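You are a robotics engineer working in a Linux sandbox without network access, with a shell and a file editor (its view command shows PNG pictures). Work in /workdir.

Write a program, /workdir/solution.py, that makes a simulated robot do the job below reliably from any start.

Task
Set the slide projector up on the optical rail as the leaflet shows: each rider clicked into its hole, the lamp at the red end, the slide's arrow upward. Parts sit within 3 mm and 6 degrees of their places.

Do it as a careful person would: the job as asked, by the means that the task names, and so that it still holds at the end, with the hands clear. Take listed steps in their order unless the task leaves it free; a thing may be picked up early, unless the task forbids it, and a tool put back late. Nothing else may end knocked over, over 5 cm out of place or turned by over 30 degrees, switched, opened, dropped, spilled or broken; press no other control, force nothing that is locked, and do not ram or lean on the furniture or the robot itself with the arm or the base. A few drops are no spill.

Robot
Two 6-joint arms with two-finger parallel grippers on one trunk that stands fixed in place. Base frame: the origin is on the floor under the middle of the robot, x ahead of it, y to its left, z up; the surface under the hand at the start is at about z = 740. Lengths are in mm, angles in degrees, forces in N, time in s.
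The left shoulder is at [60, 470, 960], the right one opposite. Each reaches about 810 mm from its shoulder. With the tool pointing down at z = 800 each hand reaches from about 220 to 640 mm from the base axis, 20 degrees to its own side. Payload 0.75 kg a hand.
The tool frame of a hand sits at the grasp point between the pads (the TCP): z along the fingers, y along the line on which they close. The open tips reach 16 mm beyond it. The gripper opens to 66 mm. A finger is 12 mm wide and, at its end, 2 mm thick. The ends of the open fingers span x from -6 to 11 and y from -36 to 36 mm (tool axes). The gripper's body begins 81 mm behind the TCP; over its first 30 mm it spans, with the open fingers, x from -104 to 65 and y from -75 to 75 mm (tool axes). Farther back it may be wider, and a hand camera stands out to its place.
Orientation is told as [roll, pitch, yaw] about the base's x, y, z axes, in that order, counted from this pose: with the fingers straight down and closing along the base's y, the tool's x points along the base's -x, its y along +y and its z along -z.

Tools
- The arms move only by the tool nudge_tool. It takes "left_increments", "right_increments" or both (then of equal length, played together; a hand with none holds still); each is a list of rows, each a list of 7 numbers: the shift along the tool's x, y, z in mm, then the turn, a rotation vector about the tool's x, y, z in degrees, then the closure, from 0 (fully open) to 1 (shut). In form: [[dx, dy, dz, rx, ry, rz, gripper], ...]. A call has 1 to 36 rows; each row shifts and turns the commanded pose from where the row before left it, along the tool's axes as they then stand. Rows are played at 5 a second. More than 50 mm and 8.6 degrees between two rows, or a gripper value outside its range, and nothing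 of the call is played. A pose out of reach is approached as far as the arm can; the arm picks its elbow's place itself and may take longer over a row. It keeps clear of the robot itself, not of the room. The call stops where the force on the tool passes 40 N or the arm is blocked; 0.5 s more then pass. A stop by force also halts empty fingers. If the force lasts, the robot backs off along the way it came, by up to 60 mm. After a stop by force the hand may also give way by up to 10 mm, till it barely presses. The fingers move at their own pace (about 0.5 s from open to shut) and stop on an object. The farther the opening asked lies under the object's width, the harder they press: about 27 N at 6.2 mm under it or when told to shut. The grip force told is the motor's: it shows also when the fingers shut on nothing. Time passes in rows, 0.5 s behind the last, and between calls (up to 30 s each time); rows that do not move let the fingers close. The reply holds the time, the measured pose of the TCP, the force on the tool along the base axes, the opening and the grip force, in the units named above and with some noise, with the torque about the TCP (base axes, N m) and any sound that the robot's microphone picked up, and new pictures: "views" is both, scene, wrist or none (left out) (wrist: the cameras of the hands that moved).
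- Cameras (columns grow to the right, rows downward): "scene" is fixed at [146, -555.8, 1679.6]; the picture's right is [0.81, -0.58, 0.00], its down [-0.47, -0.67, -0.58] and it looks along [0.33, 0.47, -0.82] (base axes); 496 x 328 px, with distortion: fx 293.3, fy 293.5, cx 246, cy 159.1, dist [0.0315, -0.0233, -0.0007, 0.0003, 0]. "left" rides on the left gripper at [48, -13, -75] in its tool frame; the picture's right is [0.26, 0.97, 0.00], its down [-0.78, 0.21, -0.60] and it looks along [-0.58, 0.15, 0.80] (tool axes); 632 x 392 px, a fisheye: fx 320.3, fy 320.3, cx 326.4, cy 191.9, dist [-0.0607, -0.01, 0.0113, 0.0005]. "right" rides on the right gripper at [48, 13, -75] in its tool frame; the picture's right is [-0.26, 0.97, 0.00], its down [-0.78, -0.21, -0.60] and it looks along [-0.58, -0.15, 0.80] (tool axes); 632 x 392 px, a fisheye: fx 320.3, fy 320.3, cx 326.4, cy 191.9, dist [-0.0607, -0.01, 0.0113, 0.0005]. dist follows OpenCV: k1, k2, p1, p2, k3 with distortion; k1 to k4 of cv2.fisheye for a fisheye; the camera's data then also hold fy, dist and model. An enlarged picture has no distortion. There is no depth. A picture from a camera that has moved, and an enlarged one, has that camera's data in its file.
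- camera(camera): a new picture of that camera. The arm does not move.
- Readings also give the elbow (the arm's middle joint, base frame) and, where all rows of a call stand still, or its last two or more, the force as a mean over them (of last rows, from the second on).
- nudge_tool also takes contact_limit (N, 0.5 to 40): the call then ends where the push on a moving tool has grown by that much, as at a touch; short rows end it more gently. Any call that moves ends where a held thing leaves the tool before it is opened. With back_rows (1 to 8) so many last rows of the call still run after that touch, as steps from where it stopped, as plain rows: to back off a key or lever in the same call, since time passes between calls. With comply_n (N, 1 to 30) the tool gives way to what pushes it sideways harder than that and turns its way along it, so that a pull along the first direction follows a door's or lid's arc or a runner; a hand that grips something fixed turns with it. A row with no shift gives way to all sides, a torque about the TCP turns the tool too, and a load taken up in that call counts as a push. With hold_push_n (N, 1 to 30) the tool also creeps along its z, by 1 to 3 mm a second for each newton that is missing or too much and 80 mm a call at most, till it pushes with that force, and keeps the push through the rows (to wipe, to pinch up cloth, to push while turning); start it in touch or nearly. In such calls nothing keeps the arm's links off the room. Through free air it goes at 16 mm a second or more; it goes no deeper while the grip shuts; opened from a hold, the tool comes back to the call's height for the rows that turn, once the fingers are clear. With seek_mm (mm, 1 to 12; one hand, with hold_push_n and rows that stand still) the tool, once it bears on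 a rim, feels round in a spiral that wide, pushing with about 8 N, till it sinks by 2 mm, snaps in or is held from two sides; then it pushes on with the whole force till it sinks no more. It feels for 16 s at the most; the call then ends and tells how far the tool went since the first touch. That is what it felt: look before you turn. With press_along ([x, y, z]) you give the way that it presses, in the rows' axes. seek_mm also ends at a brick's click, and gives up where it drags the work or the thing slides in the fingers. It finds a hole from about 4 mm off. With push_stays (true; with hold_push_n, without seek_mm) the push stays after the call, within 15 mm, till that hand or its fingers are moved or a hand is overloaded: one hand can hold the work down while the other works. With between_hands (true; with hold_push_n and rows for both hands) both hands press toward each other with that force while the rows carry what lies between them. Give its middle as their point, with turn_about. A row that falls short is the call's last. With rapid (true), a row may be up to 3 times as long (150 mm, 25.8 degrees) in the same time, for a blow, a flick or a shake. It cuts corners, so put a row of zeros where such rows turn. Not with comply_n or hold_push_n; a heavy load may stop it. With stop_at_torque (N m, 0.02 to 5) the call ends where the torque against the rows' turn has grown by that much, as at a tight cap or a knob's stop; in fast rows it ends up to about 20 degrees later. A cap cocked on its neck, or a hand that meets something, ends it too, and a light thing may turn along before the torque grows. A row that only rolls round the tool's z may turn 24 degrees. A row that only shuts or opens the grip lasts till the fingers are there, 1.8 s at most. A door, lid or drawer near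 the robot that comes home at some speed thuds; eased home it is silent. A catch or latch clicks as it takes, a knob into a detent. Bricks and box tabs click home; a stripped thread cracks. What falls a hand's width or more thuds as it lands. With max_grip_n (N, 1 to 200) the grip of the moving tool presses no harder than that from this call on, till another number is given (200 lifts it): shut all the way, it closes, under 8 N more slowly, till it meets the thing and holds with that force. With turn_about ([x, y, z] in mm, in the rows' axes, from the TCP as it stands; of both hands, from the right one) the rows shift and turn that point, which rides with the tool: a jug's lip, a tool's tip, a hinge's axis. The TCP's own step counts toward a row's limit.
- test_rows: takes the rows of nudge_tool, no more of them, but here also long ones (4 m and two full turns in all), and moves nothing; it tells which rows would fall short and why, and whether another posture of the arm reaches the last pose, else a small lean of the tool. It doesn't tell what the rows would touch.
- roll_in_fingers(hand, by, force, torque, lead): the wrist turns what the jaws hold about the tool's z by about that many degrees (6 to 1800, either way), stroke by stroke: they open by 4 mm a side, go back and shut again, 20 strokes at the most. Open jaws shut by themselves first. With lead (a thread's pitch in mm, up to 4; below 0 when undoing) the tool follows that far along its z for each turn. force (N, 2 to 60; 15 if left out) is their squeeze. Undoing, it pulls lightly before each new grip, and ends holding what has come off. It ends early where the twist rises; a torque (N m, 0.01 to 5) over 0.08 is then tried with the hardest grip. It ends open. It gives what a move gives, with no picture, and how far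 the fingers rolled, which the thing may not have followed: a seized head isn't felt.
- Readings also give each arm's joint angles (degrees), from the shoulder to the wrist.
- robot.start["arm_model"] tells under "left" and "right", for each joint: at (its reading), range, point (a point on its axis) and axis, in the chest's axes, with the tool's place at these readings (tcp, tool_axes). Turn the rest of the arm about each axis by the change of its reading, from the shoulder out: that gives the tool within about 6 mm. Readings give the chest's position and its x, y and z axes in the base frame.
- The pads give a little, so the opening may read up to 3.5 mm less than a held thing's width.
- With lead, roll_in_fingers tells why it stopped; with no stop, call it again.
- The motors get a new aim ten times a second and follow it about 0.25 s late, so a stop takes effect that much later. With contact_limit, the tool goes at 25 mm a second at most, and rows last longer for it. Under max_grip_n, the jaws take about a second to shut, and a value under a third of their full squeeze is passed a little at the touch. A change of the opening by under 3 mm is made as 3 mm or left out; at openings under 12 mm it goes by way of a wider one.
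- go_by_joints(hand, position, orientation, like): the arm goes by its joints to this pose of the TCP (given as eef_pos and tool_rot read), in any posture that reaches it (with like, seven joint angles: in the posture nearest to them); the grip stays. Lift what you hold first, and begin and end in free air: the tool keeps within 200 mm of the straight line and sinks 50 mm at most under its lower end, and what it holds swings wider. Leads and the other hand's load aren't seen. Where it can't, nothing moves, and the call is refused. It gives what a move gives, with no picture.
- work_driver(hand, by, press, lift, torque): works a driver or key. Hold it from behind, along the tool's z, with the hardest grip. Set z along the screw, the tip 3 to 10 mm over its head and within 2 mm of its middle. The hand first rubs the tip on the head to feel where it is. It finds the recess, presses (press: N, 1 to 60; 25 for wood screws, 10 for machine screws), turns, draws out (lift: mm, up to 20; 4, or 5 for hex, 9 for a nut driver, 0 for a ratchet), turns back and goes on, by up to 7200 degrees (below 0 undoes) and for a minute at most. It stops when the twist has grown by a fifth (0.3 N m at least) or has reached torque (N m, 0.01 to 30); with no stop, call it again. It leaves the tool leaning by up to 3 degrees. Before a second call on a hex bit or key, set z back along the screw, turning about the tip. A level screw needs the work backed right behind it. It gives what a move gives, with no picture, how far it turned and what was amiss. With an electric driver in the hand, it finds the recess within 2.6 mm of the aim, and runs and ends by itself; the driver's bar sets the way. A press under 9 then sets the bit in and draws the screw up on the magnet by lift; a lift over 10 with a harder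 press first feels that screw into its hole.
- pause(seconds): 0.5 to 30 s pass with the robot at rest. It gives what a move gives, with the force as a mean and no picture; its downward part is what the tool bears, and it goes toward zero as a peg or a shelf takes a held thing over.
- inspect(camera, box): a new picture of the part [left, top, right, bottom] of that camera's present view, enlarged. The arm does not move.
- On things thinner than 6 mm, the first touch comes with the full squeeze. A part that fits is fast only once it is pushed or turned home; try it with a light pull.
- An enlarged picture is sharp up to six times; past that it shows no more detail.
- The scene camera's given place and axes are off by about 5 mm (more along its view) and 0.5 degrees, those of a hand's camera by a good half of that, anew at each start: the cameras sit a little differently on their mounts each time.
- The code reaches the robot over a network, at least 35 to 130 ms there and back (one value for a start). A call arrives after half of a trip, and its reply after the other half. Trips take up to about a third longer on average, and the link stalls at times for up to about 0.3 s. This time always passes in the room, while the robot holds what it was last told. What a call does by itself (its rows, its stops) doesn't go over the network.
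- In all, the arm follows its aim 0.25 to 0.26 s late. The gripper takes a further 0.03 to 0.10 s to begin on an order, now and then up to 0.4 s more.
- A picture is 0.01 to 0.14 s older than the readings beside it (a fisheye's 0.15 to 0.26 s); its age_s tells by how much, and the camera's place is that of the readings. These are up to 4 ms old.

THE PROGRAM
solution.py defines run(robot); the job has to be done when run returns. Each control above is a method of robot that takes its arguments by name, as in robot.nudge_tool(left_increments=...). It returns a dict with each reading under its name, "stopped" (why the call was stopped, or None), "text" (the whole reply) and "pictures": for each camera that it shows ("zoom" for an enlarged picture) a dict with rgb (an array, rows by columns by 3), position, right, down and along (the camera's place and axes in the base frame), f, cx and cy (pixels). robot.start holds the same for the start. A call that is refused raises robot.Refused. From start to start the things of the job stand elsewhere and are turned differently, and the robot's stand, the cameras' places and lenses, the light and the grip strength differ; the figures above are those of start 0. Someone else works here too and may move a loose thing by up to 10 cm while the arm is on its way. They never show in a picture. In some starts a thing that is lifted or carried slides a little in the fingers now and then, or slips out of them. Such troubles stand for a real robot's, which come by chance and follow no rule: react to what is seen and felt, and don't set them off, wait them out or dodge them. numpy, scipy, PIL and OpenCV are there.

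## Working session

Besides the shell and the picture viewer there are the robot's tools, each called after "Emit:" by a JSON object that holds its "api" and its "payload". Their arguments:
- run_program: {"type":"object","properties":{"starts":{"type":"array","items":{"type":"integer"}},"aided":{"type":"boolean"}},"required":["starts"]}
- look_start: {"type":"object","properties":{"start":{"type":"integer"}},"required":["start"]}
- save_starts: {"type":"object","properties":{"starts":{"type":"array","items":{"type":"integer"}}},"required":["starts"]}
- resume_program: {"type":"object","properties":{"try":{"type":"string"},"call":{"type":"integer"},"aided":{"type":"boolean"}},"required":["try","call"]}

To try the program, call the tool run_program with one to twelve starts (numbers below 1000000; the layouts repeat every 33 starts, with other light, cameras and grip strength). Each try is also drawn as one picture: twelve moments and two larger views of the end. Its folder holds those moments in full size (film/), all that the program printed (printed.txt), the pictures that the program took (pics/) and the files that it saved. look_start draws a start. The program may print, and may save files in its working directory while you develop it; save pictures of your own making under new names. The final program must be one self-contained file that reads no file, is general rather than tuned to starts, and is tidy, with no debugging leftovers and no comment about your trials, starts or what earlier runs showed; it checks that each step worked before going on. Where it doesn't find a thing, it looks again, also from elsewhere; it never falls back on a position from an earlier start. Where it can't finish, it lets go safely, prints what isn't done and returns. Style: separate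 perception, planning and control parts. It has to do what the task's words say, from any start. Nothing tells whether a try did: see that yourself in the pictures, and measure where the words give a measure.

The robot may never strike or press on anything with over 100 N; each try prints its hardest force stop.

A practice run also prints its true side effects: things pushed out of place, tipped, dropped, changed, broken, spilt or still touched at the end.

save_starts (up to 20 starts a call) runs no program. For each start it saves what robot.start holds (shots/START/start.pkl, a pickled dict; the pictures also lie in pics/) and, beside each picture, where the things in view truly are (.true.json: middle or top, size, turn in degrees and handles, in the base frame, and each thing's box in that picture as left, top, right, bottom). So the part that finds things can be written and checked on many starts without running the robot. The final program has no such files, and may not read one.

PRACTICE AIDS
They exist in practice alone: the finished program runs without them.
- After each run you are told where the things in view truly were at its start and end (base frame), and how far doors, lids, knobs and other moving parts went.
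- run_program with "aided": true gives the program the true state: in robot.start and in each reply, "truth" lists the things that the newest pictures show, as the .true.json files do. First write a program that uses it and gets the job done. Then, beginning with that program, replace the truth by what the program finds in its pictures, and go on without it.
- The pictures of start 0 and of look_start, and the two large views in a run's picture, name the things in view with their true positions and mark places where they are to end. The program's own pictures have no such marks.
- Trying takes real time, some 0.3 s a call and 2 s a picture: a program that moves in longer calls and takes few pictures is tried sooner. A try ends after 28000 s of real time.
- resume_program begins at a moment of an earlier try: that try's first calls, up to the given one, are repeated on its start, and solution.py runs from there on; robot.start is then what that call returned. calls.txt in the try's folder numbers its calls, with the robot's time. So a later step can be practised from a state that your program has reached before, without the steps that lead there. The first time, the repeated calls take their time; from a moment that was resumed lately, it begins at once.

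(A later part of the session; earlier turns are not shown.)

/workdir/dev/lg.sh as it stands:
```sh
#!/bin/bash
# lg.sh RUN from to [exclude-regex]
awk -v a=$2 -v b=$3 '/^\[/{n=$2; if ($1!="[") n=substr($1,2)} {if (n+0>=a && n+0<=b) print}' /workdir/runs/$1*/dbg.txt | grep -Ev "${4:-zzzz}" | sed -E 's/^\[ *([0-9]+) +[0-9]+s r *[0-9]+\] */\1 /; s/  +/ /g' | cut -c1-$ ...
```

```bash
cd /workdir
for s in 190 194 195 197 172 177; do echo "== $s"; grep "TRUE\|EXTRA\|LEANS\|INJECT" runs/028_start$s/dbg.txt | cut -c1-260 | sed 's/ at station//'; done | cut -c1-250 | head -120
```

```text
== 190
[ 179  294s r 351] TRUE rider 1 1
[ 217  337s r 408] TRUE rider 2 2 rid2 [-0.5 -0.1  1. ] t2
[ 251  382s r 469] TRUE rider 3 3 rid2 [-0.5 -0.1  1. ] t1 rid3 [-0.5 -0.5  1. ] t4
[ 270  406s r 494] TRUE rider 3 3 rid2 [ 0.5 -0.1  1. ] t1 rid3 [ 0.5 -0.5  1. ] t3
[ 286  425s r 513] TRUE rider 3 3 rid2 [ 0.5 -0.1  1. ] t1 rid3 [-0.5 -0.5  1. ] t3
[ 302  443s r 532] TRUE rider 3 3 rid2 [ 0.5 -0.1  1. ] t1 rid3 [-0.5 -0.5  1. ] t3
[ 340  490s r 582] TRUE rider 4 4 rid2 [ 0.5 -0.1  1. ] t1 rid3 [ 0.5 -0.5  1. ] t2 rid4 [ 0.5 -0.6  0. ] t1
[ 372  530s r 635] TRUE rider 5 5 rid2 [ 0.5 -0.2  1. ] t1 rid3 [ 0.5 -0.6  1. ] t2 rid4 [ 0.5 -0.5  0. ] t1
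[ 407  579s r 689] TRUE lamp 1 6 hou1 [-0.6 -0.4  0. ] t2 rid2 [ 0.5 -0.2  1. ] t1 rid3 [ 0.5 -0.6  1. ] t2 rid4 [ 0.5 -0.5  0. ] t1
[ 446  622s r 740] TRUE holder 2 7 hou1 [-0.6 -0.4  0. ] t2 hol2 [-0.5 -0.3  1. ] t0 rid2 [ 0.5 -0.2  1. ] t0 rid3 [ 0.5 -0.6  1. ] t2 rid4 [ 0.5 -0.5  0. ] t1
[ 483  662s r 797] TRUE holder 3 8 hou1 [-0.6 -0.4  0. ] t2 hol2 [ 0.5 -0.2  1. ] t0 rid2 [ 0.5 -0.2  1. ] t0 hol3 [-0.5 -1.6  1. ] t2 rid3 [-0.5 -0.6  1. ] t2 rid4 [ 0.5 -0.5  0. ] t1
[ 554  739s r 894] TRUE holder 4 9 hou1 [-0.6 -0.4  0. ] t2 hol2 [ 0.5 -0.2  1. ] t0 rid2 [ 0.5 -0.2  1. ] t0 hol3 [-0.5 -1.6  1. ] t2 rid3 [-0.5 -0.6  1. ] t2 hol4 [ 0.6 -1.5  0. ] t0
[ 589  778s r 944] TRUE screen 5 10 hou1 [-0.6 -0.4  0. ] t2 hol2 [ 0.5 -0.2  1. ] t0 rid2 [ 0.5 -0.2  1. ] t0 hol3 [-0.5 -1.6  1. ] t2 rid3 [ 0.5 -0.6  1. ] t2 hol4 [ 0.6 -1.5  0. ] t0
[ 629  829s r1016] TRUE yellow filter 1 11 fil1 [ 0.5 -0.7  0. ] t1 hol2 [ 0.5 -0.2  1. ] t0 rid2 [ 0.5 -0.2  1. ] t0 hol3 [-0.5 -1.6  1. ] t2 rid3 [ 0.5 -0.6  1. ] t2 hol4 [ 0.6 -1.5  0. ] t0
[ 664  876s r1085] TRUE blue lens 2 11 fil1 [ 0.5 -0.5  0. ] t1 hol2 [-0.5 -1.2  1. ] t1 len2 [-0.5 -1.2  1. ] t1 rid2 [ 0.5 -0.1  1. ] t1 hol3 [-0.5 -1.6  1. ] t2 rid3 [ 0.5 -0.5  1. ] t2
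[ 702  920s r1145] TRUE slide 3 13 fil1 [ 0.5 -0.7  0. ] t1 hol2 [-0.5 -1.3  1. ] t1 len2 [-0.5 -1.3  1. ] t1 rid2 [ 0.5 -0.2  1. ] t1 hol3 [-1.5 -1.6  1. ] t2 sli3 [-1.5 -1.6  1. ] t2 rid3 [-0.5 -0.6  1. ] t2
[ 738  962s r1203] TRUE red lens 4 14 fil1 [ 0.5 -0.7  0. ] t1 hol2 [-0.5 -1.3  1. ] t1 len2 [-0.5 -1.3  1. ] t1 rid2 [ 0.5 -0.2  1. ] t1 hol3 [-1.5 -1.6  1. ] t2 sli3 [-1.5 -1.6  1. ] t2 rid3 [-0.5 -0.6  1. ] t2
[ 757 1002s r1266] TRUE END 14 fil1 [ 0.5 -0.7  0. ] t1 hol2 [-0.5 -1.3  1. ] t1 len2 [-0.5 -1.3  1. ] t1 rid2 [ 0.5 -0.2  1. ] t1 hol3 [-1.5 -1.6  1. ] t2 sli3 [-1.5 -1.6  1. ] t2 rid3 [-0.5 -0.6  1. ] t2
[ 757 1002s r1266] EXTRA PRESS rid2
[ 774 1022s r1295] TRUE blue lens 2 14 fil1 [ 0.5 -0.7  0. ] t1 hol2 [-1.5 -0.3  1. ] t2 len2 [-1.5 -1.3  1. ] t2 rid2 [-0.5 -0.3  1. ] t2 hol3 [-0.5 -1.6  1. ] t2 sli3 [-1.5 -1.6  1. ] t2 rid3 [-0.5 -0.6  1. ] t2
[ 774 1022s r1295] EXTRA PRESS rid3
    part.presses = 3; _p('EXTRA PRESS', name); self.fitter.press(plan_press(self.scene, part, self.arms))
== 194
[ 197  302s r 360] TRUE rider 1 1 rid1 [-0.5 -0.1 -0. ] t2
[ 258  364s r 447] TRUE rider 2 2 rid1 [-0.6 -0.2 -0. ] t1 rid2 [-0.5 -0.   1. ] t2
[ 317  432s r 520] TRUE rider 3 3 rid1 [-0.6 -0.2 -0. ] t1 rid2 [-0.5 -0.   1. ] t2
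[ 352  469s r 560] TRUE rider 4 4 rid1 [-0.6 -0.3 -0. ] t1 rid2 [-0.5 -0.1  1. ] t2
[ 411  536s r 634] TRUE rider 5 5 rid1 [-0.5  0.  -0. ] t1 rid2 [-0.5 -0.4  1. ] t2 rid3 [ 0.5 -0.6  1. ] t1
[ 448  584s r 693] TRUE lamp 1 6 hou1 [-1.6 -1.  -0. ] t1 rid1 [-0.5  0.  -0. ] t1 rid2 [-0.5 -0.4  1. ] t2 rid3 [ 0.5 -0.6  1. ] t1
[ 480  618s r 737] TRUE lamp 1 6 rid2 [-0.5 -0.4  1. ] t2 rid3 [-0.5 -0.6  1. ] t1
[ 513  652s r 785] TRUE holder 2 7 hol2 [-1.5 -0.4  1. ] t1 rid2 [-0.5 -0.4  1. ] t1 rid3 [-0.5 -0.6  1. ] t1
[ 544  684s r 833] TRUE holder 3 8 hol2 [-0.5 -0.4  1. ] t1 rid2 [-0.5 -0.4  1. ] t1 hol3 [-0.5 -0.6 -0. ] t1 rid3 [-0.5 -0.6 -0. ] t1
[ 585  728s r 880] TRUE holder 4 9 hol2 [-0.5 -0.4  1. ] t1 rid2 [-0.5 -0.4  1. ] t1 hol3 [-0.5 -0.6 -0. ] t1 rid3 [-0.5 -0.6 -0. ] t1
[ 622  766s r 930] TRUE screen 5 10 hol2 [-0.5 -0.4  1. ] t1 rid2 [-0.5 -0.4  1. ] t1 hol3 [-0.5 -0.6 -0. ] t1 rid3 [-0.5 -0.6 -0. ] t1
[ 661  812s r 995] TRUE yellow filter 1 11 hou1 [-1.5  0.  -0. ] t1 fil1 [-2.5 -0.4  1. ] t1 rid1 [-0.5  0.  -0. ] t1 hol2 [-0.5 -0.4  1. ] t1 rid2 [-0.5 -0.4  1. ] t1 hol3 [-0.5 -0.6 -0. ] t1 rid3 [-0.5 -0.6 -0. ] t1
[ 699  859s r1066] TRUE blue lens 2 12 hou1 [-1.5  0.  -0. ] t1 fil1 [-1.5 -0.4 -0. ] t1 rid1 [-0.5  0.  -0. ] t1 hol2 [-1.5 -0.4  1. ] t1 len2 [-1.5 -0.4  1. ] t1 rid2 [-0.5 -0.4  1. ] t1 hol3 [-0.5 -0.6 -0. ] t1 rid3 [-0.5 -0.6 -0. ] t1
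[ 734  899s r1121] TRUE slide 3 13 hou1 [-1.5  0.  -0. ] t1 fil1 [-1.5 -0.4 -0. ] t1 rid1 [-0.5  0.  -0. ] t1 hol2 [-1.5 -0.4  1. ] t1 len2 [-1.5 -0.4  1. ] t1 rid2 [-0.5 -0.4  1. ] t1 hol3 [-0.5 -0.6 -0. ] t1 sli3 [-0.5 -0.6 -0. ] t1 rid3 [-0.5 -0.
[ 769  938s r1172] TRUE red lens 4 14 hou1 [-1.5  0.  -0. ] t1 fil1 [-1.5 -0.4 -0. ] t1 rid1 [-0.5  0.  -0. ] t1 hol2 [-1.5 -0.4  1. ] t1 len2 [-1.5 -0.4  1. ] t1 rid2 [-0.5 -0.4  1. ] t1 hol3 [-0.5 -0.6 -0. ] t1 sli3 [-0.5 -0.6 -0. ] t1 rid3 [-0.5 
[ 788  976s r1230] TRUE END 14 hou1 [-1.5  0.  -0. ] t1 fil1 [-1.5 -0.4 -0. ] t1 rid1 [-0.5  0.  -0. ] t1 hol2 [-1.5 -0.4  1. ] t1 len2 [-1.5 -0.4  1. ] t1 rid2 [-0.5 -0.4  1. ] t1 hol3 [-0.5 -0.6 -0. ] t1 sli3 [-0.5 -0.6 -0. ] t1 rid3 [-0.5 -0.6 -0.
[ 788  976s r1230] EXTRA PRESS rid2
[ 805  995s r1255] TRUE blue lens 2 14 hou1 [-1.5  0.  -0. ] t1 fil1 [-1.5 -0.4 -0. ] t1 rid1 [-0.5  0.  -0. ] t1 hol3 [-0.5 -0.6 -0. ] t1 sli3 [-0.5 -0.6 -0. ] t1 rid3 [-0.5 -0.6 -0. ] t1
== 195
[ 172  268s r 331] TRUE rider 1 1 rid1 [-0.5  0.2 -0. ] t1
[ 206  309s r 379] TRUE rider 2 2 rid1 [-0.5  0.  -0. ] t1
[ 242  347s r 428] TRUE rider 3 3 rid1 [-0.5 -0.  -0. ] t1 rid3 [-0.5  0.1  1. ] t2
[ 279  390s r 481] TRUE rider 4 4 rid1 [ 0.5  0.1 -0. ] t1 rid3 [0.5 0.1 1. ] t2
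[ 316  426s r 526] TRUE rider 5 5 rid1 [ 0.5  0.4 -0. ] t1 rid3 [0.5 0.2 1. ] t2 rid5 [ 0.5  0.5 -0. ] t1
[ 372  507s r 770] TRUE lamp 1 6 hou1 [-0.5  0.4 -0. ] t2 rid3 [0.5 0.2 1. ] t2 rid5 [ 0.5  0.5 -0. ] t1
[ 410  550s r 828] TRUE holder 2 7 hou1 [-0.5  0.4 -0. ] t2 rid3 [0.5 0.2 1. ] t2 rid5 [ 0.5  0.5 -0. ] t1
[ 443  583s r 875] TRUE holder 3 8 hou1 [-0.5  0.4 -0. ] t2 hol3 [0.5 1.2 1. ] t1 rid3 [0.5 0.2 1. ] t1 rid5 [ 0.5  0.5 -0. ] t1
[ 480  625s r 921] TRUE holder 4 9 hou1 [-0.5  0.4 -0. ] t2 hol3 [0.5 1.2 1. ] t1 rid3 [0.5 0.2 1. ] t1 rid5 [ 0.5  0.5 -0. ] t1
[ 514  660s r 968] TRUE screen 5 10 hou1 [-0.5  0.4 -0. ] t2 hol3 [0.5 1.2 1. ] t1 rid3 [0.5 0.2 1. ] t1 scr5 [ 0.5  0.5 -0. ] t1 rid5 [ 0.5  0.5 -0. ] t1
[ 552  715s r1056] TRUE blue lens 2 10 hou1 [-0.5  0.4 -0. ] t2 hol3 [0.5 1.2 1. ] t1 rid3 [0.5 0.2 1. ] t1
[ 589  750s r1116] TRUE yellow filter 1 11 hou1 [-0.5  0.4 -0. ] t1 fil1 [-0.5  0.2 -0. ] t1 rid1 [ 0.5  0.4 -0. ] t1 hol3 [0.5 1.2 1. ] t1 rid3 [0.5 0.2 1. ] t1
[ 624  794s r1171] TRUE blue lens 2 12 fil1 [-0.5  0.2 -0. ] t1 hol3 [0.5 1.2 1. ] t1 rid3 [0.5 0.2 1. ] t1
[ 659  833s r1222] TRUE slide 3 13 fil1 [-0.5  0.2 -0. ] t1 hol3 [0.5 1.2 1. ] t1 sli3 [0.5 2.2 1. ] t1 rid3 [0.5 0.2 1. ] t1
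[ 695  873s r1270] TRUE red lens 4 14 fil1 [-0.5  0.2 -0. ] t1 hol3 [0.5 1.2 1. ] t1 sli3 [0.5 2.2 1. ] t1 rid3 [0.5 0.2 1. ] t1
[ 714  911s r1327] TRUE END 14 fil1 [-0.5  0.2 -0. ] t1 hol3 [0.5 1.2 1. ] t1 sli3 [0.5 2.2 1. ] t1 rid3 [0.5 0.2 1. ] t1
[ 714  911s r1327] EXTRA PRESS rid3
[ 730  929s r1351] TRUE slide 3 14 fil1 [-0.5  0.2 -0. ] t1 hol3 [ 0.5  0.2 -0. ] t1 sli3 [ 0.5  1.2 -0. ] t1 rid3 [ 0.5  0.2 -0. ] t1
== 197
[ 198  300s r 355] TRUE rider 1 1 rid1 [ 0.5 -0.1  1. ] t1
[ 248  357s r 428] TRUE rider 2 2 rid1 [0.5 0.1 1. ] t1 rid2 [ 0.5 -0.4 -0. ] t1
[ 280  394s r 473] TRUE rider 3 3 rid1 [ 0.5 -0.2  1. ] t1 rid2 [ 0.5  0.4 -0. ] t1 rid3 [ 0.5 -0.6 -0. ] t1
[ 338  460s r 548] TRUE rider 4 3 rid2 [ 0.5  0.1 -0. ] t1 rid3 [ 0.5  0.3 -0. ] t1 rid4 [0.5 0.2 1. ] t2
[ 374  507s r 601] TRUE rider 5 5 rid1 [ 0.5 -0.3  1. ] t1 rid2 [ 0.5  0.4 -0. ] t1 rid3 [ 0.5  0.3 -0. ] t1 rid4 [0.5 0.1 1. ] t2 rid5 [ 0.5  0.  -0. ] t1
[ 423  574s r 680] TRUE lamp 1 6 hou1 [-0.6 -1.3  1. ] t2 rid1 [ 0.5 -0.3 -0. ] t1 rid2 [ 0.5  0.4 -0. ] t1 rid3 [ 0.5  0.3 -0. ] t1 rid4 [0.5 0.1 1. ] t2 rid5 [ 0.5  0.  -0. ] t1
[ 458  618s r 730] TRUE lamp 1 6 hou1 [-0.5 -0.3 -0. ] t1 rid1 [ 0.5 -0.3 -0. ] t1 rid2 [ 0.5  0.4 -0. ] t1 rid3 [ 0.5  0.3 -0. ] t1 rid4 [0.5 0.1 1. ] t2 rid5 [ 0.5  0.  -0. ] t1
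[ 494  661s r 782] TRUE holder 2 7 hou1 [-0.5 -0.3 -0. ] t1 rid1 [ 0.5 -0.3 -0. ] t1 hol2 [-0.5 -0.6 -0. ] t1 rid2 [ 0.5  0.4 -0. ] t1 rid3 [ 0.5  0.3 -0. ] t1 rid4 [0.5 0.1 1. ] t2 rid5 [ 0.5  0.  -0. ] t1
[ 529  698s r 834] TRUE holder 3 8 hou1 [-0.5 -0.3 -0. ] t1 rid1 [ 0.5 -0.3 -0. ] t1 hol2 [-0.5 -0.6 -0. ] t1 rid2 [ 0.5  0.4 -0. ] t1 hol3 [-0.5 -0.6 -0. ] t1 rid3 [ 0.5  0.3 -0. ] t1 rid4 [0.5 0.1 1. ] t2 rid5 [ 0.5  0.  -0. ] t1
[ 568  743s r 882] TRUE holder 4 9 hou1 [-0.5 -0.3 -0. ] t1 rid1 [ 0.5 -0.3 -0. ] t1 hol2 [-0.5 -0.6 -0. ] t1 rid2 [ 0.5  0.4 -0. ] t1 hol3 [-0.5 -0.6 -0. ] t1 rid3 [ 0.5  0.3 -0. ] t1 hol4 [0.5 0.1 1. ] t1 rid4 [0.5 0.1 1. ] t1 rid5 [ 0.5  0.  -0. 
[ 602  780s r 924] TRUE screen 5 10 hou1 [-0.5 -0.3 -0. ] t1 rid1 [ 0.5 -0.3 -0. ] t1 hol2 [-0.5 -0.6 -0. ] t1 rid2 [ 0.5  0.4 -0. ] t1 hol3 [-0.5 -0.6 -0. ] t1 rid3 [ 0.5  0.3 -0. ] t1 hol4 [0.5 0.1 1. ] t1 rid4 [0.5 0.1 1. ] t1
[ 643  830s r 986] TRUE yellow filter 1 11 hou1 [-0.5 -0.3 -0. ] t1 fil1 [-0.5 -0.7 -0. ] t1 rid1 [ 0.5 -0.3 -0. ] t1 hol2 [-0.5 -0.6 -0. ] t1 rid2 [ 0.5  0.4 -0. ] t1 hol3 [-0.5 -0.6 -0. ] t1 rid3 [ 0.5  0.3 -0. ] t1 hol4 [0.5 0.1 1. ] t1 rid4 [0.5
[ 679  877s r1048] TRUE blue lens 2 12 hou1 [-0.5 -0.3 -0. ] t1 fil1 [-0.5 -0.7 -0. ] t1 rid1 [ 0.5 -0.3 -0. ] t1 hol2 [-0.5 -0.6 -0. ] t1 len2 [-1.5 -0.5 -0. ] t1 rid2 [ 0.5  0.4 -0. ] t1 hol3 [-0.5  0.4 -0. ] t1 rid3 [ 0.5  0.3 -0. ] t1 hol4 [0.5 
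[ 713  917s r1104] TRUE slide 3 13 hou1 [-0.5 -0.3 -0. ] t1 fil1 [-0.5 -0.7 -0. ] t1 rid1 [ 0.5 -0.3 -0. ] t1 hol2 [-0.5 -0.6 -0. ] t1 len2 [-1.5 -0.5 -0. ] t1 rid2 [ 0.5  0.4 -0. ] t1 hol3 [ 0.5 -0.7 -0. ] t1 sli3 [ 0.5 -1.7 -0. ] t1 rid3 [ 0.5  0.
[ 749  960s r1160] TRUE red lens 4 14 hou1 [-0.5 -0.3 -0. ] t1 fil1 [-0.5 -0.7 -0. ] t1 rid1 [ 0.5 -0.3 -0. ] t1 hol2 [-0.5 -0.6 -0. ] t1 len2 [-1.5 -0.5 -0. ] t1 rid2 [ 0.5  0.4 -0. ] t1 hol3 [ 0.5 -0.7 -0. ] t1 sli3 [ 0.5 -0.7 -0. ] t1 rid3 [ 0.5 
[ 767  998s r1219] TRUE END 14 hou1 [-0.5 -0.3 -0. ] t1 fil1 [-0.5 -0.7 -0. ] t1 rid1 [ 0.5 -0.3 -0. ] t1 hol2 [-0.5 -0.6 -0. ] t1 len2 [-1.5 -0.5 -0. ] t1 rid2 [ 0.5  0.4 -0. ] t1 hol3 [ 0.5 -0.7 -0. ] t1 sli3 [ 0.5 -0.7 -0. ] t1 rid3 [ 0.5  0.3 -0.
[ 767  998s r1219] EXTRA PRESS rid4
[ 784 1019s r1243] TRUE red lens 4 14 hou1 [-0.5 -0.3 -0. ] t1 fil1 [-0.5 -0.7 -0. ] t1 rid1 [ 0.5 -0.3 -0. ] t1 hol2 [-0.5 -0.6 -0. ] t1 len2 [-1.5 -0.5 -0. ] t1 rid2 [ 0.5  0.4 -0. ] t1 hol3 [ 0.5 -0.7 -0. ] t1 sli3 [ 0.5 -0.7 -0. ] t1 rid3 [ 0.5 
== 172
[ 118  196s r 251] INJECT ('rider', 0.9) [397.1  19.4 845.3] ([-36.0, 549.0, 19.0], 180) ([418.0, 162.0, 768.0], 0) ([324.0, 272.0, 768.0], 0) ([331.0, -304.0, 763.0], 14) ([518.0, -328.0, 768.0], 0)
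[ 244  467s r 533] TRUE rider 2 1
[ 288  522s r 608] TRUE rider 3 2 rid3 [-0.5  0.   1. ] t2
[ 325  564s r 657] TRUE rider 4 3 rid3 [-0.5  0.   1. ] t2
[ 359  600s r 701] TRUE rider 5 4 rid3 [-0.5  0.1  1. ] t2
[ 395  643s r 751] TRUE holder 2 5 rid3 [-0.5  0.1  1. ] t2
[ 446  694s r 825] TRUE holder 3 6 hol3 [-1.5 -0.9  1. ] t2 rid3 [-0.5  0.1  1. ] t2
[ 485  736s r 876] TRUE holder 4 7 hol3 [-1.5 -0.9  1. ] t2 rid3 [-0.5  0.1  1. ] t2
[ 521  775s r 923] TRUE screen 5 8 hol3 [-1.5 -0.9  1. ] t2 rid3 [-0.5  0.1  1. ] t2
[ 557  817s r 972] TRUE blue lens 2 9 hol3 [-1.5 -0.9  1. ] t2 rid3 [-0.5  0.1  1. ] t2
[ 595  859s r1030] TRUE slide 3 10 hol3 [-1.5 -0.9  1. ] t2 sli3 [-3.5 -0.9  1. ] t2 rid3 [-0.5  0.1  1. ] t2
[ 611  883s r1053] INJECT ('red lens', 0.95) [ 405.6 -158.9  940.6] ([398.0, -48.0, 847.0], 0) ([398.0, -163.0, 847.0], 0)
[ 896 1570s r1706] TRUE END 11 hol3 [-1.5 -0.9  1. ] t2 sli3 [-3.5 -0.9  1. ] t2 rid3 [-0.5  0.1  1. ] t2
[ 896 1570s r1706] EXTRA PRESS rid3
[ 913 1590s r1732] TRUE slide 3 11
== 177
[ 191  290s r 352] TRUE rider 1 1
[ 228  330s r 402] TRUE rider 2 2 rid2 [-0.5 -0.5  0. ] t1
[ 289  402s r 489] TRUE rider 3 3 rid2 [-0.5 -0.5  0. ] t1 rid3 [-0.5 -0.1  0. ] t2
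[ 325  440s r 530] TRUE rider 4 4 rid2 [0.5 0.  0. ] t1 rid3 [-0.5  0.7  0. ] t2 rid4 [0.5 0.7 0. ] t1
[ 358  475s r 575] TRUE rider 5 5 rid2 [0.5 0.2 0. ] t1 rid3 [-0.5  0.8  0. ] t2 rid4 [0.5 0.5 0. ] t1 rid5 [0.5 0.6 0. ] t1
[ 454  607s r 717] TRUE lamp 1 6 hou1 [-0.5  0.5  0. ] t1 rid2 [0.5 0.2 0. ] t1 rid3 [-0.5  0.8  0. ] t2 rid4 [0.5 0.5 0. ] t1 rid5 [0.5 0.6 0. ] t1
[ 510  667s r 793] TRUE holder 2 7 hou1 [-0.5  0.5  0. ] t1 hol2 [-0.5  0.2  0. ] t1 rid2 [0.5 0.2 0. ] t1 rid3 [-0.5  0.8  0. ] t1 rid4 [0.5 0.5 0. ] t1 rid5 [0.5 0.6 0. ] t1
[ 541  701s r 839] TRUE holder 3 7 hou1 [-0.5  0.8  0. ] t1 hol2 [-0.5  0.4  0. ] t1 rid2 [0.5 0.4 0. ] t1 hol3 [-1.5  0.8  0. ] t2 rid3 [-0.5  0.8  0. ] t2 rid4 [0.5 0.4 0. ] t1 rid5 [0.5 0.3 0. ] t1
[ 594  758s r 905] TRUE holder 4 9 hou1 [-0.5  0.5  0. ] t1 hol2 [-0.5  0.2  0. ] t1 rid2 [0.5 0.2 0. ] t1 hol3 [-0.5  0.8  0. ] t1 rid3 [-0.5  0.8  0. ] t1 rid5 [0.5 0.6 0. ] t1
[ 632  799s r 954] TRUE screen 5 10 hou1 [-0.5  0.5  0. ] t1 hol2 [-0.5  0.2  0. ] t1 rid2 [0.5 0.2 0. ] t1 hol3 [-0.5  0.8  0. ] t1 rid3 [0.5 0.8 0. ] t1
[ 671  845s r1016] TRUE yellow filter 1 11 hol2 [-0.5  0.2  0. ] t1 rid2 [0.5 0.2 0. ] t1 hol3 [-0.5  0.8  0. ] t1 rid3 [0.5 0.8 0. ] t1
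[ 707  891s r1077] TRUE blue lens 2 12 hol2 [-0.5  0.2  0. ] t1 len2 [-1.5  1.2  0. ] t1 rid2 [0.5 0.2 0. ] t1 hol3 [-0.5  0.8  0. ] t1 rid3 [0.5 0.8 0. ] t1
[ 744  933s r1133] TRUE slide 3 12 hol2 [-0.5  0.4  0. ] t1 len2 [-1.5  1.4  0. ] t1 rid2 [0.5 0.4 0. ] t1 hol3 [-0.5 -0.2  0. ] t1 sli3 [-1.5  0.8  0. ] t1 rid3 [0.5 0.8 0. ] t1
[1021 1518s r1724] TRUE END 13 hol2 [-0.5  0.2  0. ] t1 len2 [-1.5  1.2  0. ] t1 rid2 [0.5 0.2 0. ] t1 hol3 [-0.5 -0.2  0. ] t1 sli3 [-1.5  0.8  0. ] t1 rid3 [0.5 0.8 0. ] t1
```

```bash
cd /workdir/dev && n=$(grep -n "INJECT ('tilt" ../runs/028_start165/dbg.txt | cut -d: -f1); tail -n +$n ../runs/028_start165/dbg.txt | grep -v "travel\|fingers" | cut -c1-210 | sed 's/  */ /g' | head -90
```

```text
[ 754 962s r1200] INJECT ('tilt', 5)
[ 754 962s r1200] press yellow filter at station 1 gap 1.8 right pinch 16 slant 11 q [ 56 43 57 7 71 -36]
[ 756 967s r1203] match #756 yellow filter sup 0.69 n 67 col 0.61 [-0.7 0.5 2.8 1.1 -0.7 -0.7]
[ 758 969s r1204] inch z907.6 [ 0.7 0.3 -0.7] F [3.4 3.9 2. ]
[ 759 970s r1205] inch z893.6 [-0.4 -0. 0.7] F [1.8 2.5 2.4]
[ 760 971s r1205] inch z883.6 [-0.6 0.4 -1.3] F [0.4 1.3 2.6]
[ 761 972s r1206] inch z878.6 [ 0.1 0.1 -0.8] F [ 0.2 -1.6 1.2]
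[ 762 973s r1206] inch z874.6 [0.3 0.6 1.8] F [-1. -1.6 2.1]
[ 763 974s r1208] lean 14.4 [364.8 20.3 872.6] F [-3.3 -5.7 11.2]
[ 764 975s r1211] lean 24.0 [365.1 17.1 871.4] F [-5. -7.7 21.3]
[ 765 976s r1213] lean 32 [365.4 14.2 870.3] F [-0.6 -1.7 31.6]
[ 766 978s r1216] lean 32 [365.5 12.7 870. ] F [ 1.3 2.2 34. ]
[ 767 979s r1219] lean 30.8 [365.2 9.8 869.6] F [-6. -7.5 27.8]
[ 768 980s r1221] lean 33.32 [366. 4.9 868.3] F [-5.4 -7.7 30.1]
[ 769 983s r1228] lean 2 [366.1 6.2 869.6] F [0. 1. 6.8]
[ 772 986s r1234] match #772 assembly sup 0.57 n 337 [ 0.4 -0.1 1.7 -0.4 0.4 0.3]
[ 772 986s r1234] match #772 assembly sup 0.41 n 126 [-0.1 -0.3 0.3 -0.2 0.2 -0.3]
[ 772 986s r1234] match #772 yellow filter sup 0.52 n 66 col 0.43 [ 0.8 -0.4 0.4 -0.1 -0.4 0.6]
[ 772 986s r1234] PUT yellow filter [363.6 24.9 849.1] tilt 0 yellow filter at station 1 [ 0.8 -0.4 1.3 -0.1 -0.4 0.6] gap 1.3
[ 772 986s r1234] SEATED yellow filter at station 1 gap 1.3 
[ 773 986s r1235] TRUE yellow filter at station 1 14 hou1 [ 7.5 -0.2 1. ] t7 fil1 [ 9.5 1. -2. ] t8 rid1 [ 1.5 -0.2 2. ] t5 hol3 [ 0.5 -0.2 0. ] t1 sli3 [ 0.5 -0.2 0. ] t1 rid3 [ 0.5 -0.2 0. ] t1 scr5 [
[ 775 990s r1240] match #775 assembly sup 0.66 n 724 [ 1.2 0.6 -0.2 -0.1 -0.3 7.6]
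[ 775 990s r1243] match #775 assembly sup 0.66 n 725 [ 1.3 0.4 -0.1 -0.1 -0.3 -0.4]
[ 775 990s r1244] match #775 assembly sup 0.66 n 725 [ 1.3 0.2 -0.1 -0.2 -0.3 -8.4]
[ 775 990s r1244] match #775 rail sup 0.84 n 51 col 0.00 [-0.5 -0.2 0.3 -0. 0. 0.1]
[ 775 990s r1247] match #775 assembly sup 0.29 n 1450 [-11.8 -11.8 0.5 -0.5 -0.1 -7.8]
[ 775 990s r1247] match #775 rail sup 0.28 n 199 col 0.00 [ 0.6 -0.3 0.4 0.2 -0.3 -0.2]
[ 775 990s r1251] match #775 assembly sup 0.32 n 1236 [ 0.2 -22. 10.9 -2.2 -1. 4.5]
[ 775 990s r1251] match #775 rail sup 0.26 n 181 col 0.00 [-0. 0. -0.4 -0.1 -0.6 0.2]
[ 775 990s r1253] match #775 assembly sup 0.26 n 1217 [-7.5 2.5 -0.7 -0.7 0.4 1.2]
[ 775 990s r1253] match #775 rail sup 0.26 n 165 col 0.00 [ 0.4 0.2 -0.5 0.1 0.3 -0. ]
[ 777 1005s r1263] match #777 assembly sup 0.59 n 885 [-0.2 -0.3 0.2 -0.5 0.4 7.8]
[ 777 1005s r1267] match #777 assembly sup 0.59 n 885 [-0.3 -0.3 0.2 -0.5 0.5 -0.2]
[ 777 1005s r1269] match #777 assembly sup 0.59 n 885 [-0.4 -0.3 0.2 -0.4 0.5 -8.1]
[ 777 1005s r1270] match #777 rail sup 0.84 n 142 col 0.00 [ 0.3 -0.4 0.9 0. -0.2 -0.2]
[ 778 1005s r1273] match #778 lamp sup 0.44 n 83 col 0.59 [5.4 3.6 1.8 1. 1.4 1.5]
[ 778 1005s r1273] audit lamp at station 1 True 
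[ 779 1005s r1275] match #779 holder sup 0.87 n 101 col 0.88 [-0.2 -1.8 -0.2 0. -0.3 0. ]
[ 779 1005s r1275] audit holder at station 4 True 
[ 780 1005s r1276] match #780 holder sup 0.91 n 74 col 0.59 [0.3 1.6 0.7 0.6 0.7 0.5]
[ 780 1005s r1276] audit holder at station 3 True 
[ 781 1005s r1277] match #781 holder sup 0.92 n 102 col 0.94 [-0.3 1.5 1. -0.3 0.6 0.1]
[ 781 1005s r1277] audit holder at station 2 True 
[ 782 1005s r1278] match #782 screen sup 0.96 n 15 col 0.50 [-0.5 -0. 0.7 0.4 0.1 -0.7]
[ 782 1005s r1278] audit screen at station 5 True 
[ 783 1005s r1279] match #783 yellow filter sup 0.53 n 30 col 0.39 [-1.2 0.1 -0.8 0.1 -1.3 -0.8]
[ 783 1005s r1279] audit yellow filter at station 1 True 
[ 784 1005s r1280] match #784 blue lens sup 0.88 n 62 col 0.76 [-0. -1. 1.8 0.7 -0.5 0.2]
[ 784 1005s r1280] audit blue lens at station 2 True 
[ 785 1005s r1281] match #785 slide sup 0.88 n 33 col 0.31 [ 0.6 -0.4 2.5 0.1 0.6 0.5]
[ 785 1005s r1281] audit slide at station 3 True 
[ 786 1005s r1282] match #786 red lens sup 0.92 n 61 col 0.81 [ 0.4 -0.7 1.2 0.2 -0.3 -0.2]
[ 786 1005s r1282] audit red lens at station 4 True 
[ 788 1018s r1286] TRUE END 14 hou1 [ 7.5 -0.2 1. ] t7 fil1 [ 9.5 1. -2. ] t8 rid1 [ 1.5 -0.2 2. ] t5 hol3 [ 0.5 -0.2 0. ] t1 sli3 [ 0.5 -0.2 0. ] t1 rid3 [ 0.5 -0.2 0. ] t1 scr5 [-0.5 -0.7 0. ] t1 rid5
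[ 788 1018s r1286] EXTRA PRESS rid1
[ 788 1018s r1286] press lamp at station 1 gap 0.0 left pinch 12 slant 11 q [ 52 31 79 8 62 -41]
[ 790 1022s r1290] match #790 lamp sup 0.86 n 91 col 0.93 [1.9 2.3 1.3 0.2 6.8 0.2]
[ 792 1025s r1291] inch z905.5 [ 1.3 -0.8 -3.7] F [-4.9 4.5 -0.4]
[ 793 1026s r1292] inch z891.5 [ 1.4 -1.2 1.9] F [ 1.3 -1.5 2.1]
[ 794 1027s r1292] inch z881.5 [ 0.9 -0.5 -0.1] F [ 0.7 -1.1 1.4]
[ 795 1028s r1293] inch z876.5 [ 0.1 -0.6 0.2] F [-2.8 4.7 1.3]
[ 796 1028s r1294] inch z872.5 [ 0.2 -1.4 4. ] F [-4.6 6.2 2.7]
[ 797 1030s r1297] lean 14.4 [365.6 31.9 876.1] F [ 2. -3.2 14.3]
[ 798 1031s r1299] lean 24.0 [365.8 33.4 875.5] F [ 1.1 -0.6 22.5]
[ 799 1032s r1302] lean 32.9 [366.2 35.9 875. ] F [ 0.7 -0.4 34.6]
[ 800 1033s r1304] lean 31.34 [366.8 39.6 874.1] F [-0.9 0.9 31.9]
[ 801 1035s r1307] lean 31.4 [366.7 42.5 873.4] F [-0.7 1.3 31.4]
[ 802 1036s r1309] lean 31.76 [367.2 45.1 873. ] F [ 2.3 -2. 38.1]
[ 803 1038s r1313] lean 2 [366.8 44.5 873.8] F [ 2.9 -3.8 5.3]
[ 806 1041s r1317] match #806 assembly sup 0.63 n 324 [ 1.1 2.5 -0.8 -0.7 -0.5 -1.1]
[ 806 1041s r1318] match #806 lamp sup 0.86 n 89 col 0.92 [ 0.3 -0.3 0.3 0.7 -0.1 1.5]
[ 806 1041s r1318] PUT lamp [364.2 42.9 827.2] tilt 1 lamp at station 1 [ 0.3 -0.3 0.3 0.7 -0.1 1.5] gap 0.3
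[ 806 1041s r1318] SEATED lamp at station 1 gap 0.3 
[ 807 1041s r1318] TRUE lamp at station 1 14 fil1 [0.5 1. 0. ] t1 hol3 [ 0.5 -0.2 0. ] t1 sli3 [ 0.5 -0.2 0. ] t1 rid3 [ 0.5 -0.2 0. ] t1 scr5 [-0.5 -0.7 0. ] t1 rid5 [0.5 0.3 0. ] t1
```

```bash
cd /workdir/dev && W=170 ./lg.sh 028_start190 200 302 'travel|fingers|plan|inch z[89]|inch z7[89]' | grep -v "TRUE"; W=170 ./lg.sh 028_start190 757 780 'travel|fingers|plan|TRUE'
```

```text
201 inch z779.3 [-0.9 -0.2 -1.2] F [0.4 0.2 0.6]
202 inch z778.0 [-1.2 -0.2 -1.6] F [ 0.3 -0.2 0.7]
203 inch z777.0 [-0.4 0.1 -1.5] F [ 0.3 -0.8 1.6]
204 inch z771.0 [0.1 0.4 2.2] F [-1.7 3. 5. ]
205 inch z769.8 [-0.1 -0.2 1.4] F [-2. 1.8 7.3]
206 lean 9 [383.2 51.7 770.3] F [ 2.5 -2.8 4.2]
206 offer IN [-0.2 0.1 6.9] F [ 2.5 -2.8 4.2] spot [0.1 0.4 9.8]
207 lean 13.05 [383.4 51.7 769.7] F [ 4.3 -5.1 6.5]
208 lean 21.75 [383.8 51.9 768.3] F [ 2.6 -5. 15.3]
209 lean 29 [383.6 52.9 766.4] F [ 1.7 -3.6 20.7]
210 lean 29 [383.8 53.1 764.8] F [ 5.3 -6.2 21.7]
211 heard: snap
211 lean 29 [383.7 53.2 763.3] F [ 5.2 -5.3 24.7]
212 lean 29 [383.9 53.1 762.9] F [ 5.1 -6.3 25.7]
213 lean 2 [383.7 53. 763. ] F [ 0.5 -1.7 1.7]
213 home True [ 0.2 1.4 -0.3] F [ 0.5 -1.7 1.7]
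216 match #216 assembly sup 0.95 n 105 [-0.1 0.2 1.4 -0.1 -0.2 0.1]
216 SEATED rider at station 2 gap -0.3 clicked
219 match #219 rider sup 0.96 n 80 col 0.78 [-0.1 -1. -0.6 0.2 0.2 0.2]
223 inch z775.0 [ 0.8 -1.8 -0.8] F [-2.3 1.8 1.7]
224 inch z770.3 [0.3 0.5 0.1] F [-0.2 -2.1 2.5]
225 gripped 43.5 pad [ 0.6 -0.2 26. ]
226 inch z753.5 [ 2.7 -1. 1.8] F [-0.4 -0.5 -4.1]
227 inch z762.2 [-0.1 0.1 0.7] F [ 3.2 -0.9 -3.9]
228 inch z770.9 [ 1.4 -1.3 -0.9] F [ 0.1 0.8 -4.5]
229 match #229 rider sup 0.84 n 67 col 0.69 [ 0.2 -0.1 -0.3 -0.2 -0.1 0.1]
231 match #231 rider sup 0.89 n 67 col 0.67 [-0. 0.2 -5.3 0.5 0.7 -0.8]
231 match #231 assembly sup 0.89 n 80 [-0.8 -0.9 1.3 0. -0.2 -0.1]
233 match #233 rider sup 0.85 n 69 col 0.58 [-0.1 0.2 0.1 0.1 0.1 0.1]
233 match #233 assembly sup 0.85 n 92 [-0.1 -0.1 0.1 -0. -0.1 0. ]
237 inch z779.7 [-0.3 0.3 -1. ] F [-2.7 3.7 1. ]
238 inch z774.2 [ 0.4 -0.1 0.6] F [-2.7 4.2 2.2]
239 inch z770.3 [ 0.4 -0.6 2.1] F [-3.8 5.8 5.4]
240 inch z770.1 [ 0.4 -0.7 0.4] F [ 3.2 -5.9 4.6]
240 offer IN [ 0.4 -0.7 6.9] F [ 3.2 -5.9 4.6] spot [ 0.4 -0.7 6.9]
241 lean 13.05 [381.4 -0. 769.6] F [ 5. -6.4 9.9]
242 lean 21.75 [381.4 0.3 768.2] F [ 4.4 -6.7 15.7]
243 lean 29 [381.4 1.4 766.2] F [ 5.9 -9.1 22.2]
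244 lean 29 [381.4 1.4 765.3] F [ 5.2 -6.8 21.4]
245 lean 33.56 [381.6 1.9 764.2] F [ 6.2 -8.3 29.6]
246 lean 33.56 [381.7 2.1 763.9] F [ 5.9 -10.1 29.8]
247 lean 2 [381.4 2.3 764.1] F [ 2.4 -2.3 1.3]
247 home True [0.4 1.8 0.5] F [ 2.4 -2.3 1.3]
250 match #250 assembly sup 0.85 n 116 [-0.2 0.5 2.2 -0. -0.1 0.1]
250 match #250 rider sup 0.93 n 75 col 0.42 [ 1.5 0.3 0.4 1.5 -4.1 -0.9]
250 PUT rider [381.3 0.5 782.8] tilt 4 rider at station 3 [ 1.5 0.3 0.1 1.5 -4.1 -0.9] gap 0.6
250 SEATED rider at station 3 gap 0.6 
251 press rider at station 3 gap 0.6 left pinch 2 slant 11 q [ 59 48 62 -10 64 61]
255 match #255 rider sup 0.95 n 77 col 0.61 [ 1.1 -0.5 2.1 1.4 -4.2 -0.8]
262 lean 14.4 [380.1 0.9 804.4] F [ 0.1 -2.7 11.6]
263 lean 24.0 [379.8 1. 803.9] F [ 2.3 -2.7 20.6]
264 lean 34.04 [379.7 1.1 803.4] F [ 4.9 -4.4 31.5]
265 lean 34.339999999999996 [379.6 1.3 803.2] F [ 5.2 -6. 32.5]
266 lean 2 [379.2 1.9 803.5] F [-0.3 -0.2 2. ]
269 match #269 assembly sup 0.88 n 127 [ 0.3 -0.5 2. 0.3 -1.1 -0.4]
269 match #269 rider sup 0.93 n 76 col 0.48 [ 0.4 0.7 -0.5 2.3 -0.3 -0.1]
269 PUT rider [380.9 -0.4 782. ] tilt 2 rider at station 3 [ 0.4 0.7 0. 2.3 -0.3 -0.1] gap -0.2
269 SEATED rider at station 3 gap -0.2 
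270 press rider at station 3 gap -0.2 left pinch 2 slant 11 q [ 59 48 62 -10 64 61]
272 match #272 rider sup 0.94 n 77 col 0.56 [-0.2 0.3 2.6 2.7 -0.9 0.2]
279 lean 16.2 [379.4 0.1 803.7] F [ 2.4 -0.5 12.9]
280 lean 27.0 [379.5 0.1 803.6] F [ 3.5 -4.8 22. ]
281 lean 39.0 [379.6 0.1 803.4] F [ 6.8 -9.8 37.4]
282 lean 2 [378.8 1.8 804. ] F [0.2 0.2 0.2]
285 match #285 assembly sup 0.90 n 124 [-0.5 -0.3 2.1 0.3 -1. 0. ]
285 match #285 rider sup 0.89 n 76 col 0.52 [ 0.4 0.6 -0.2 2.1 -0.3 -0. ]
285 PUT rider [380.8 -0.3 781.9] tilt 2 rider at station 3 [ 0.4 0.6 0. 2.1 -0.3 -0. ] gap -0.3
285 SEATED rider at station 3 gap -0.3 
286 press rider at station 3 gap -0.3 left pinch 2 slant 11 q [ 59 48 62 -10 64 61]
288 match #288 rider sup 0.95 n 76 col 0.50 [-0.1 0.2 2.4 2.3 -1.4 -0. ]
295 lean 16.2 [379.3 0.9 803.8] F [ 2.9 -1.9 14. ]
296 lean 27.0 [379.4 1.1 803.6] F [ 5.1 -6.6 25.9]
297 lean 36.660000000000004 [379.4 1.1 803.5] F [ 5.2 -7.3 36.6]
298 lean 2 [379.3 1.2 803.8] F [ 1. -1.4 2.7]
301 match #301 assembly sup 0.90 n 122 [-0.5 -0.3 2. 0.2 -1. 0. ]
301 match #301 rider sup 0.92 n 76 col 0.52 [ 0.4 0.6 -0.3 2. -0.4 -0.2]
301 PUT rider [380.6 -0.1 781.8] tilt 2 rider at station 3 [ 0.4 0.6 -0.3 2. -0.4 -0.2] gap -0.3
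301 SEATED rider at station 3 gap -0.3 
757 EXTRA PRESS rid2
757 press blue lens at station 2 gap 1.2 left pinch 16 slant 11 q [ 49 33 76 8 63 -46]
759 match #759 blue lens sup 0.78 n 67 col 0.51 [ 0.9 -0.4 2.4 -0.1 0.8 -1.4]
761 inch z906.6 [ 3.1 2.1 -3. ] F [ 0.6 -0.3 2.4]
762 inch z892.6 [-0.8 -0. -0.8] F [ 1.5 -1. 1.3]
763 inch z882.6 [ 0.2 1. -0. ] F [-3.1 3.2 0.3]
764 inch z877.6 [ 0.5 0.9 -0.9] F [ 0.9 -1.1 2.5]
765 inch z873.6 [-0.5 0.4 0.5] F [-1.4 2.5 2.6]
766 lean 14.4 [382. 55. 873.5] F [ 2.3 -3.5 14.2]
767 lean 24.0 [381.8 58.7 872.8] F [-0.5 2.5 21.4]
768 lean 33.56 [382.1 61.6 872.2] F [-3.1 2.7 26.5]
769 lean 36.86 [381.9 62.3 872. ] F [ 0.3 -1.2 32.8]
770 lean 2 [381.8 62.5 873. ] F [ 0.4 -1. 1.6]
773 match #773 assembly sup 0.51 n 382 [-0.4 1.2 0.2 0.4 0.2 -0.3]
773 match #773 assembly sup 0.96 n 87 [-1.4 0. 0.9 -0.2 -2.8 -0.8]
773 match #773 blue lens sup 0.87 n 65 col 0.44 [ 0.2 0.7 1. 0.3 0.1 -0.2]
773 PUT blue lens [383.4 52.8 848.8] tilt 0 blue lens at station 2 [ 0.2 0.6 1.6 0.3 0.1 -0.2] gap 1.6
773 SEATED blue lens at station 2 gap 1.6 
774 EXTRA PRESS rid3
774 press slide at station 3 gap 2.3 right pinch 16 slant 11 q [ 53 41 61 7 69 -37]
777 match #777 slide sup 0.60 n 67 col 0.45 [0.3 0.9 2.2 0.1 1.3 0.3]
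777 TROUBLE the slide has shifted
778 Traceback (most recent call last):
 File "solution.py", line 2539, in run
 try: _run(robot)
 ~~~~^^^^^^^
 File "solution.py", line 2457, in run
 done = builder.build()
 File "solution.py", line 2604, in _build2
 ~~~~~~~~~~~~~~~~~^^^^^^^^^^^^^^^^^^^^^^^^^^^^^^^^^^^^^^^^^
 File "solution.py", line 2472, in w
 r = f(*a, **k)
 File "solution.py", line 2233, in press
 self.sight(arm, part, spread_at(part.twist, [5, 5, 5, 2, 2, 2]))
 ~~~~~~~~~~^^^^^^^^^^^^^^^^^^^^^^^^^^^^^^^^^^^^^^^^^^^^^^^^^^^^^^
 File "solution.py", line 1968, in sight
 raise Trouble(f"the {part.kind.name} has shifted")
<run_path>.Trouble: the slide has shifted
```

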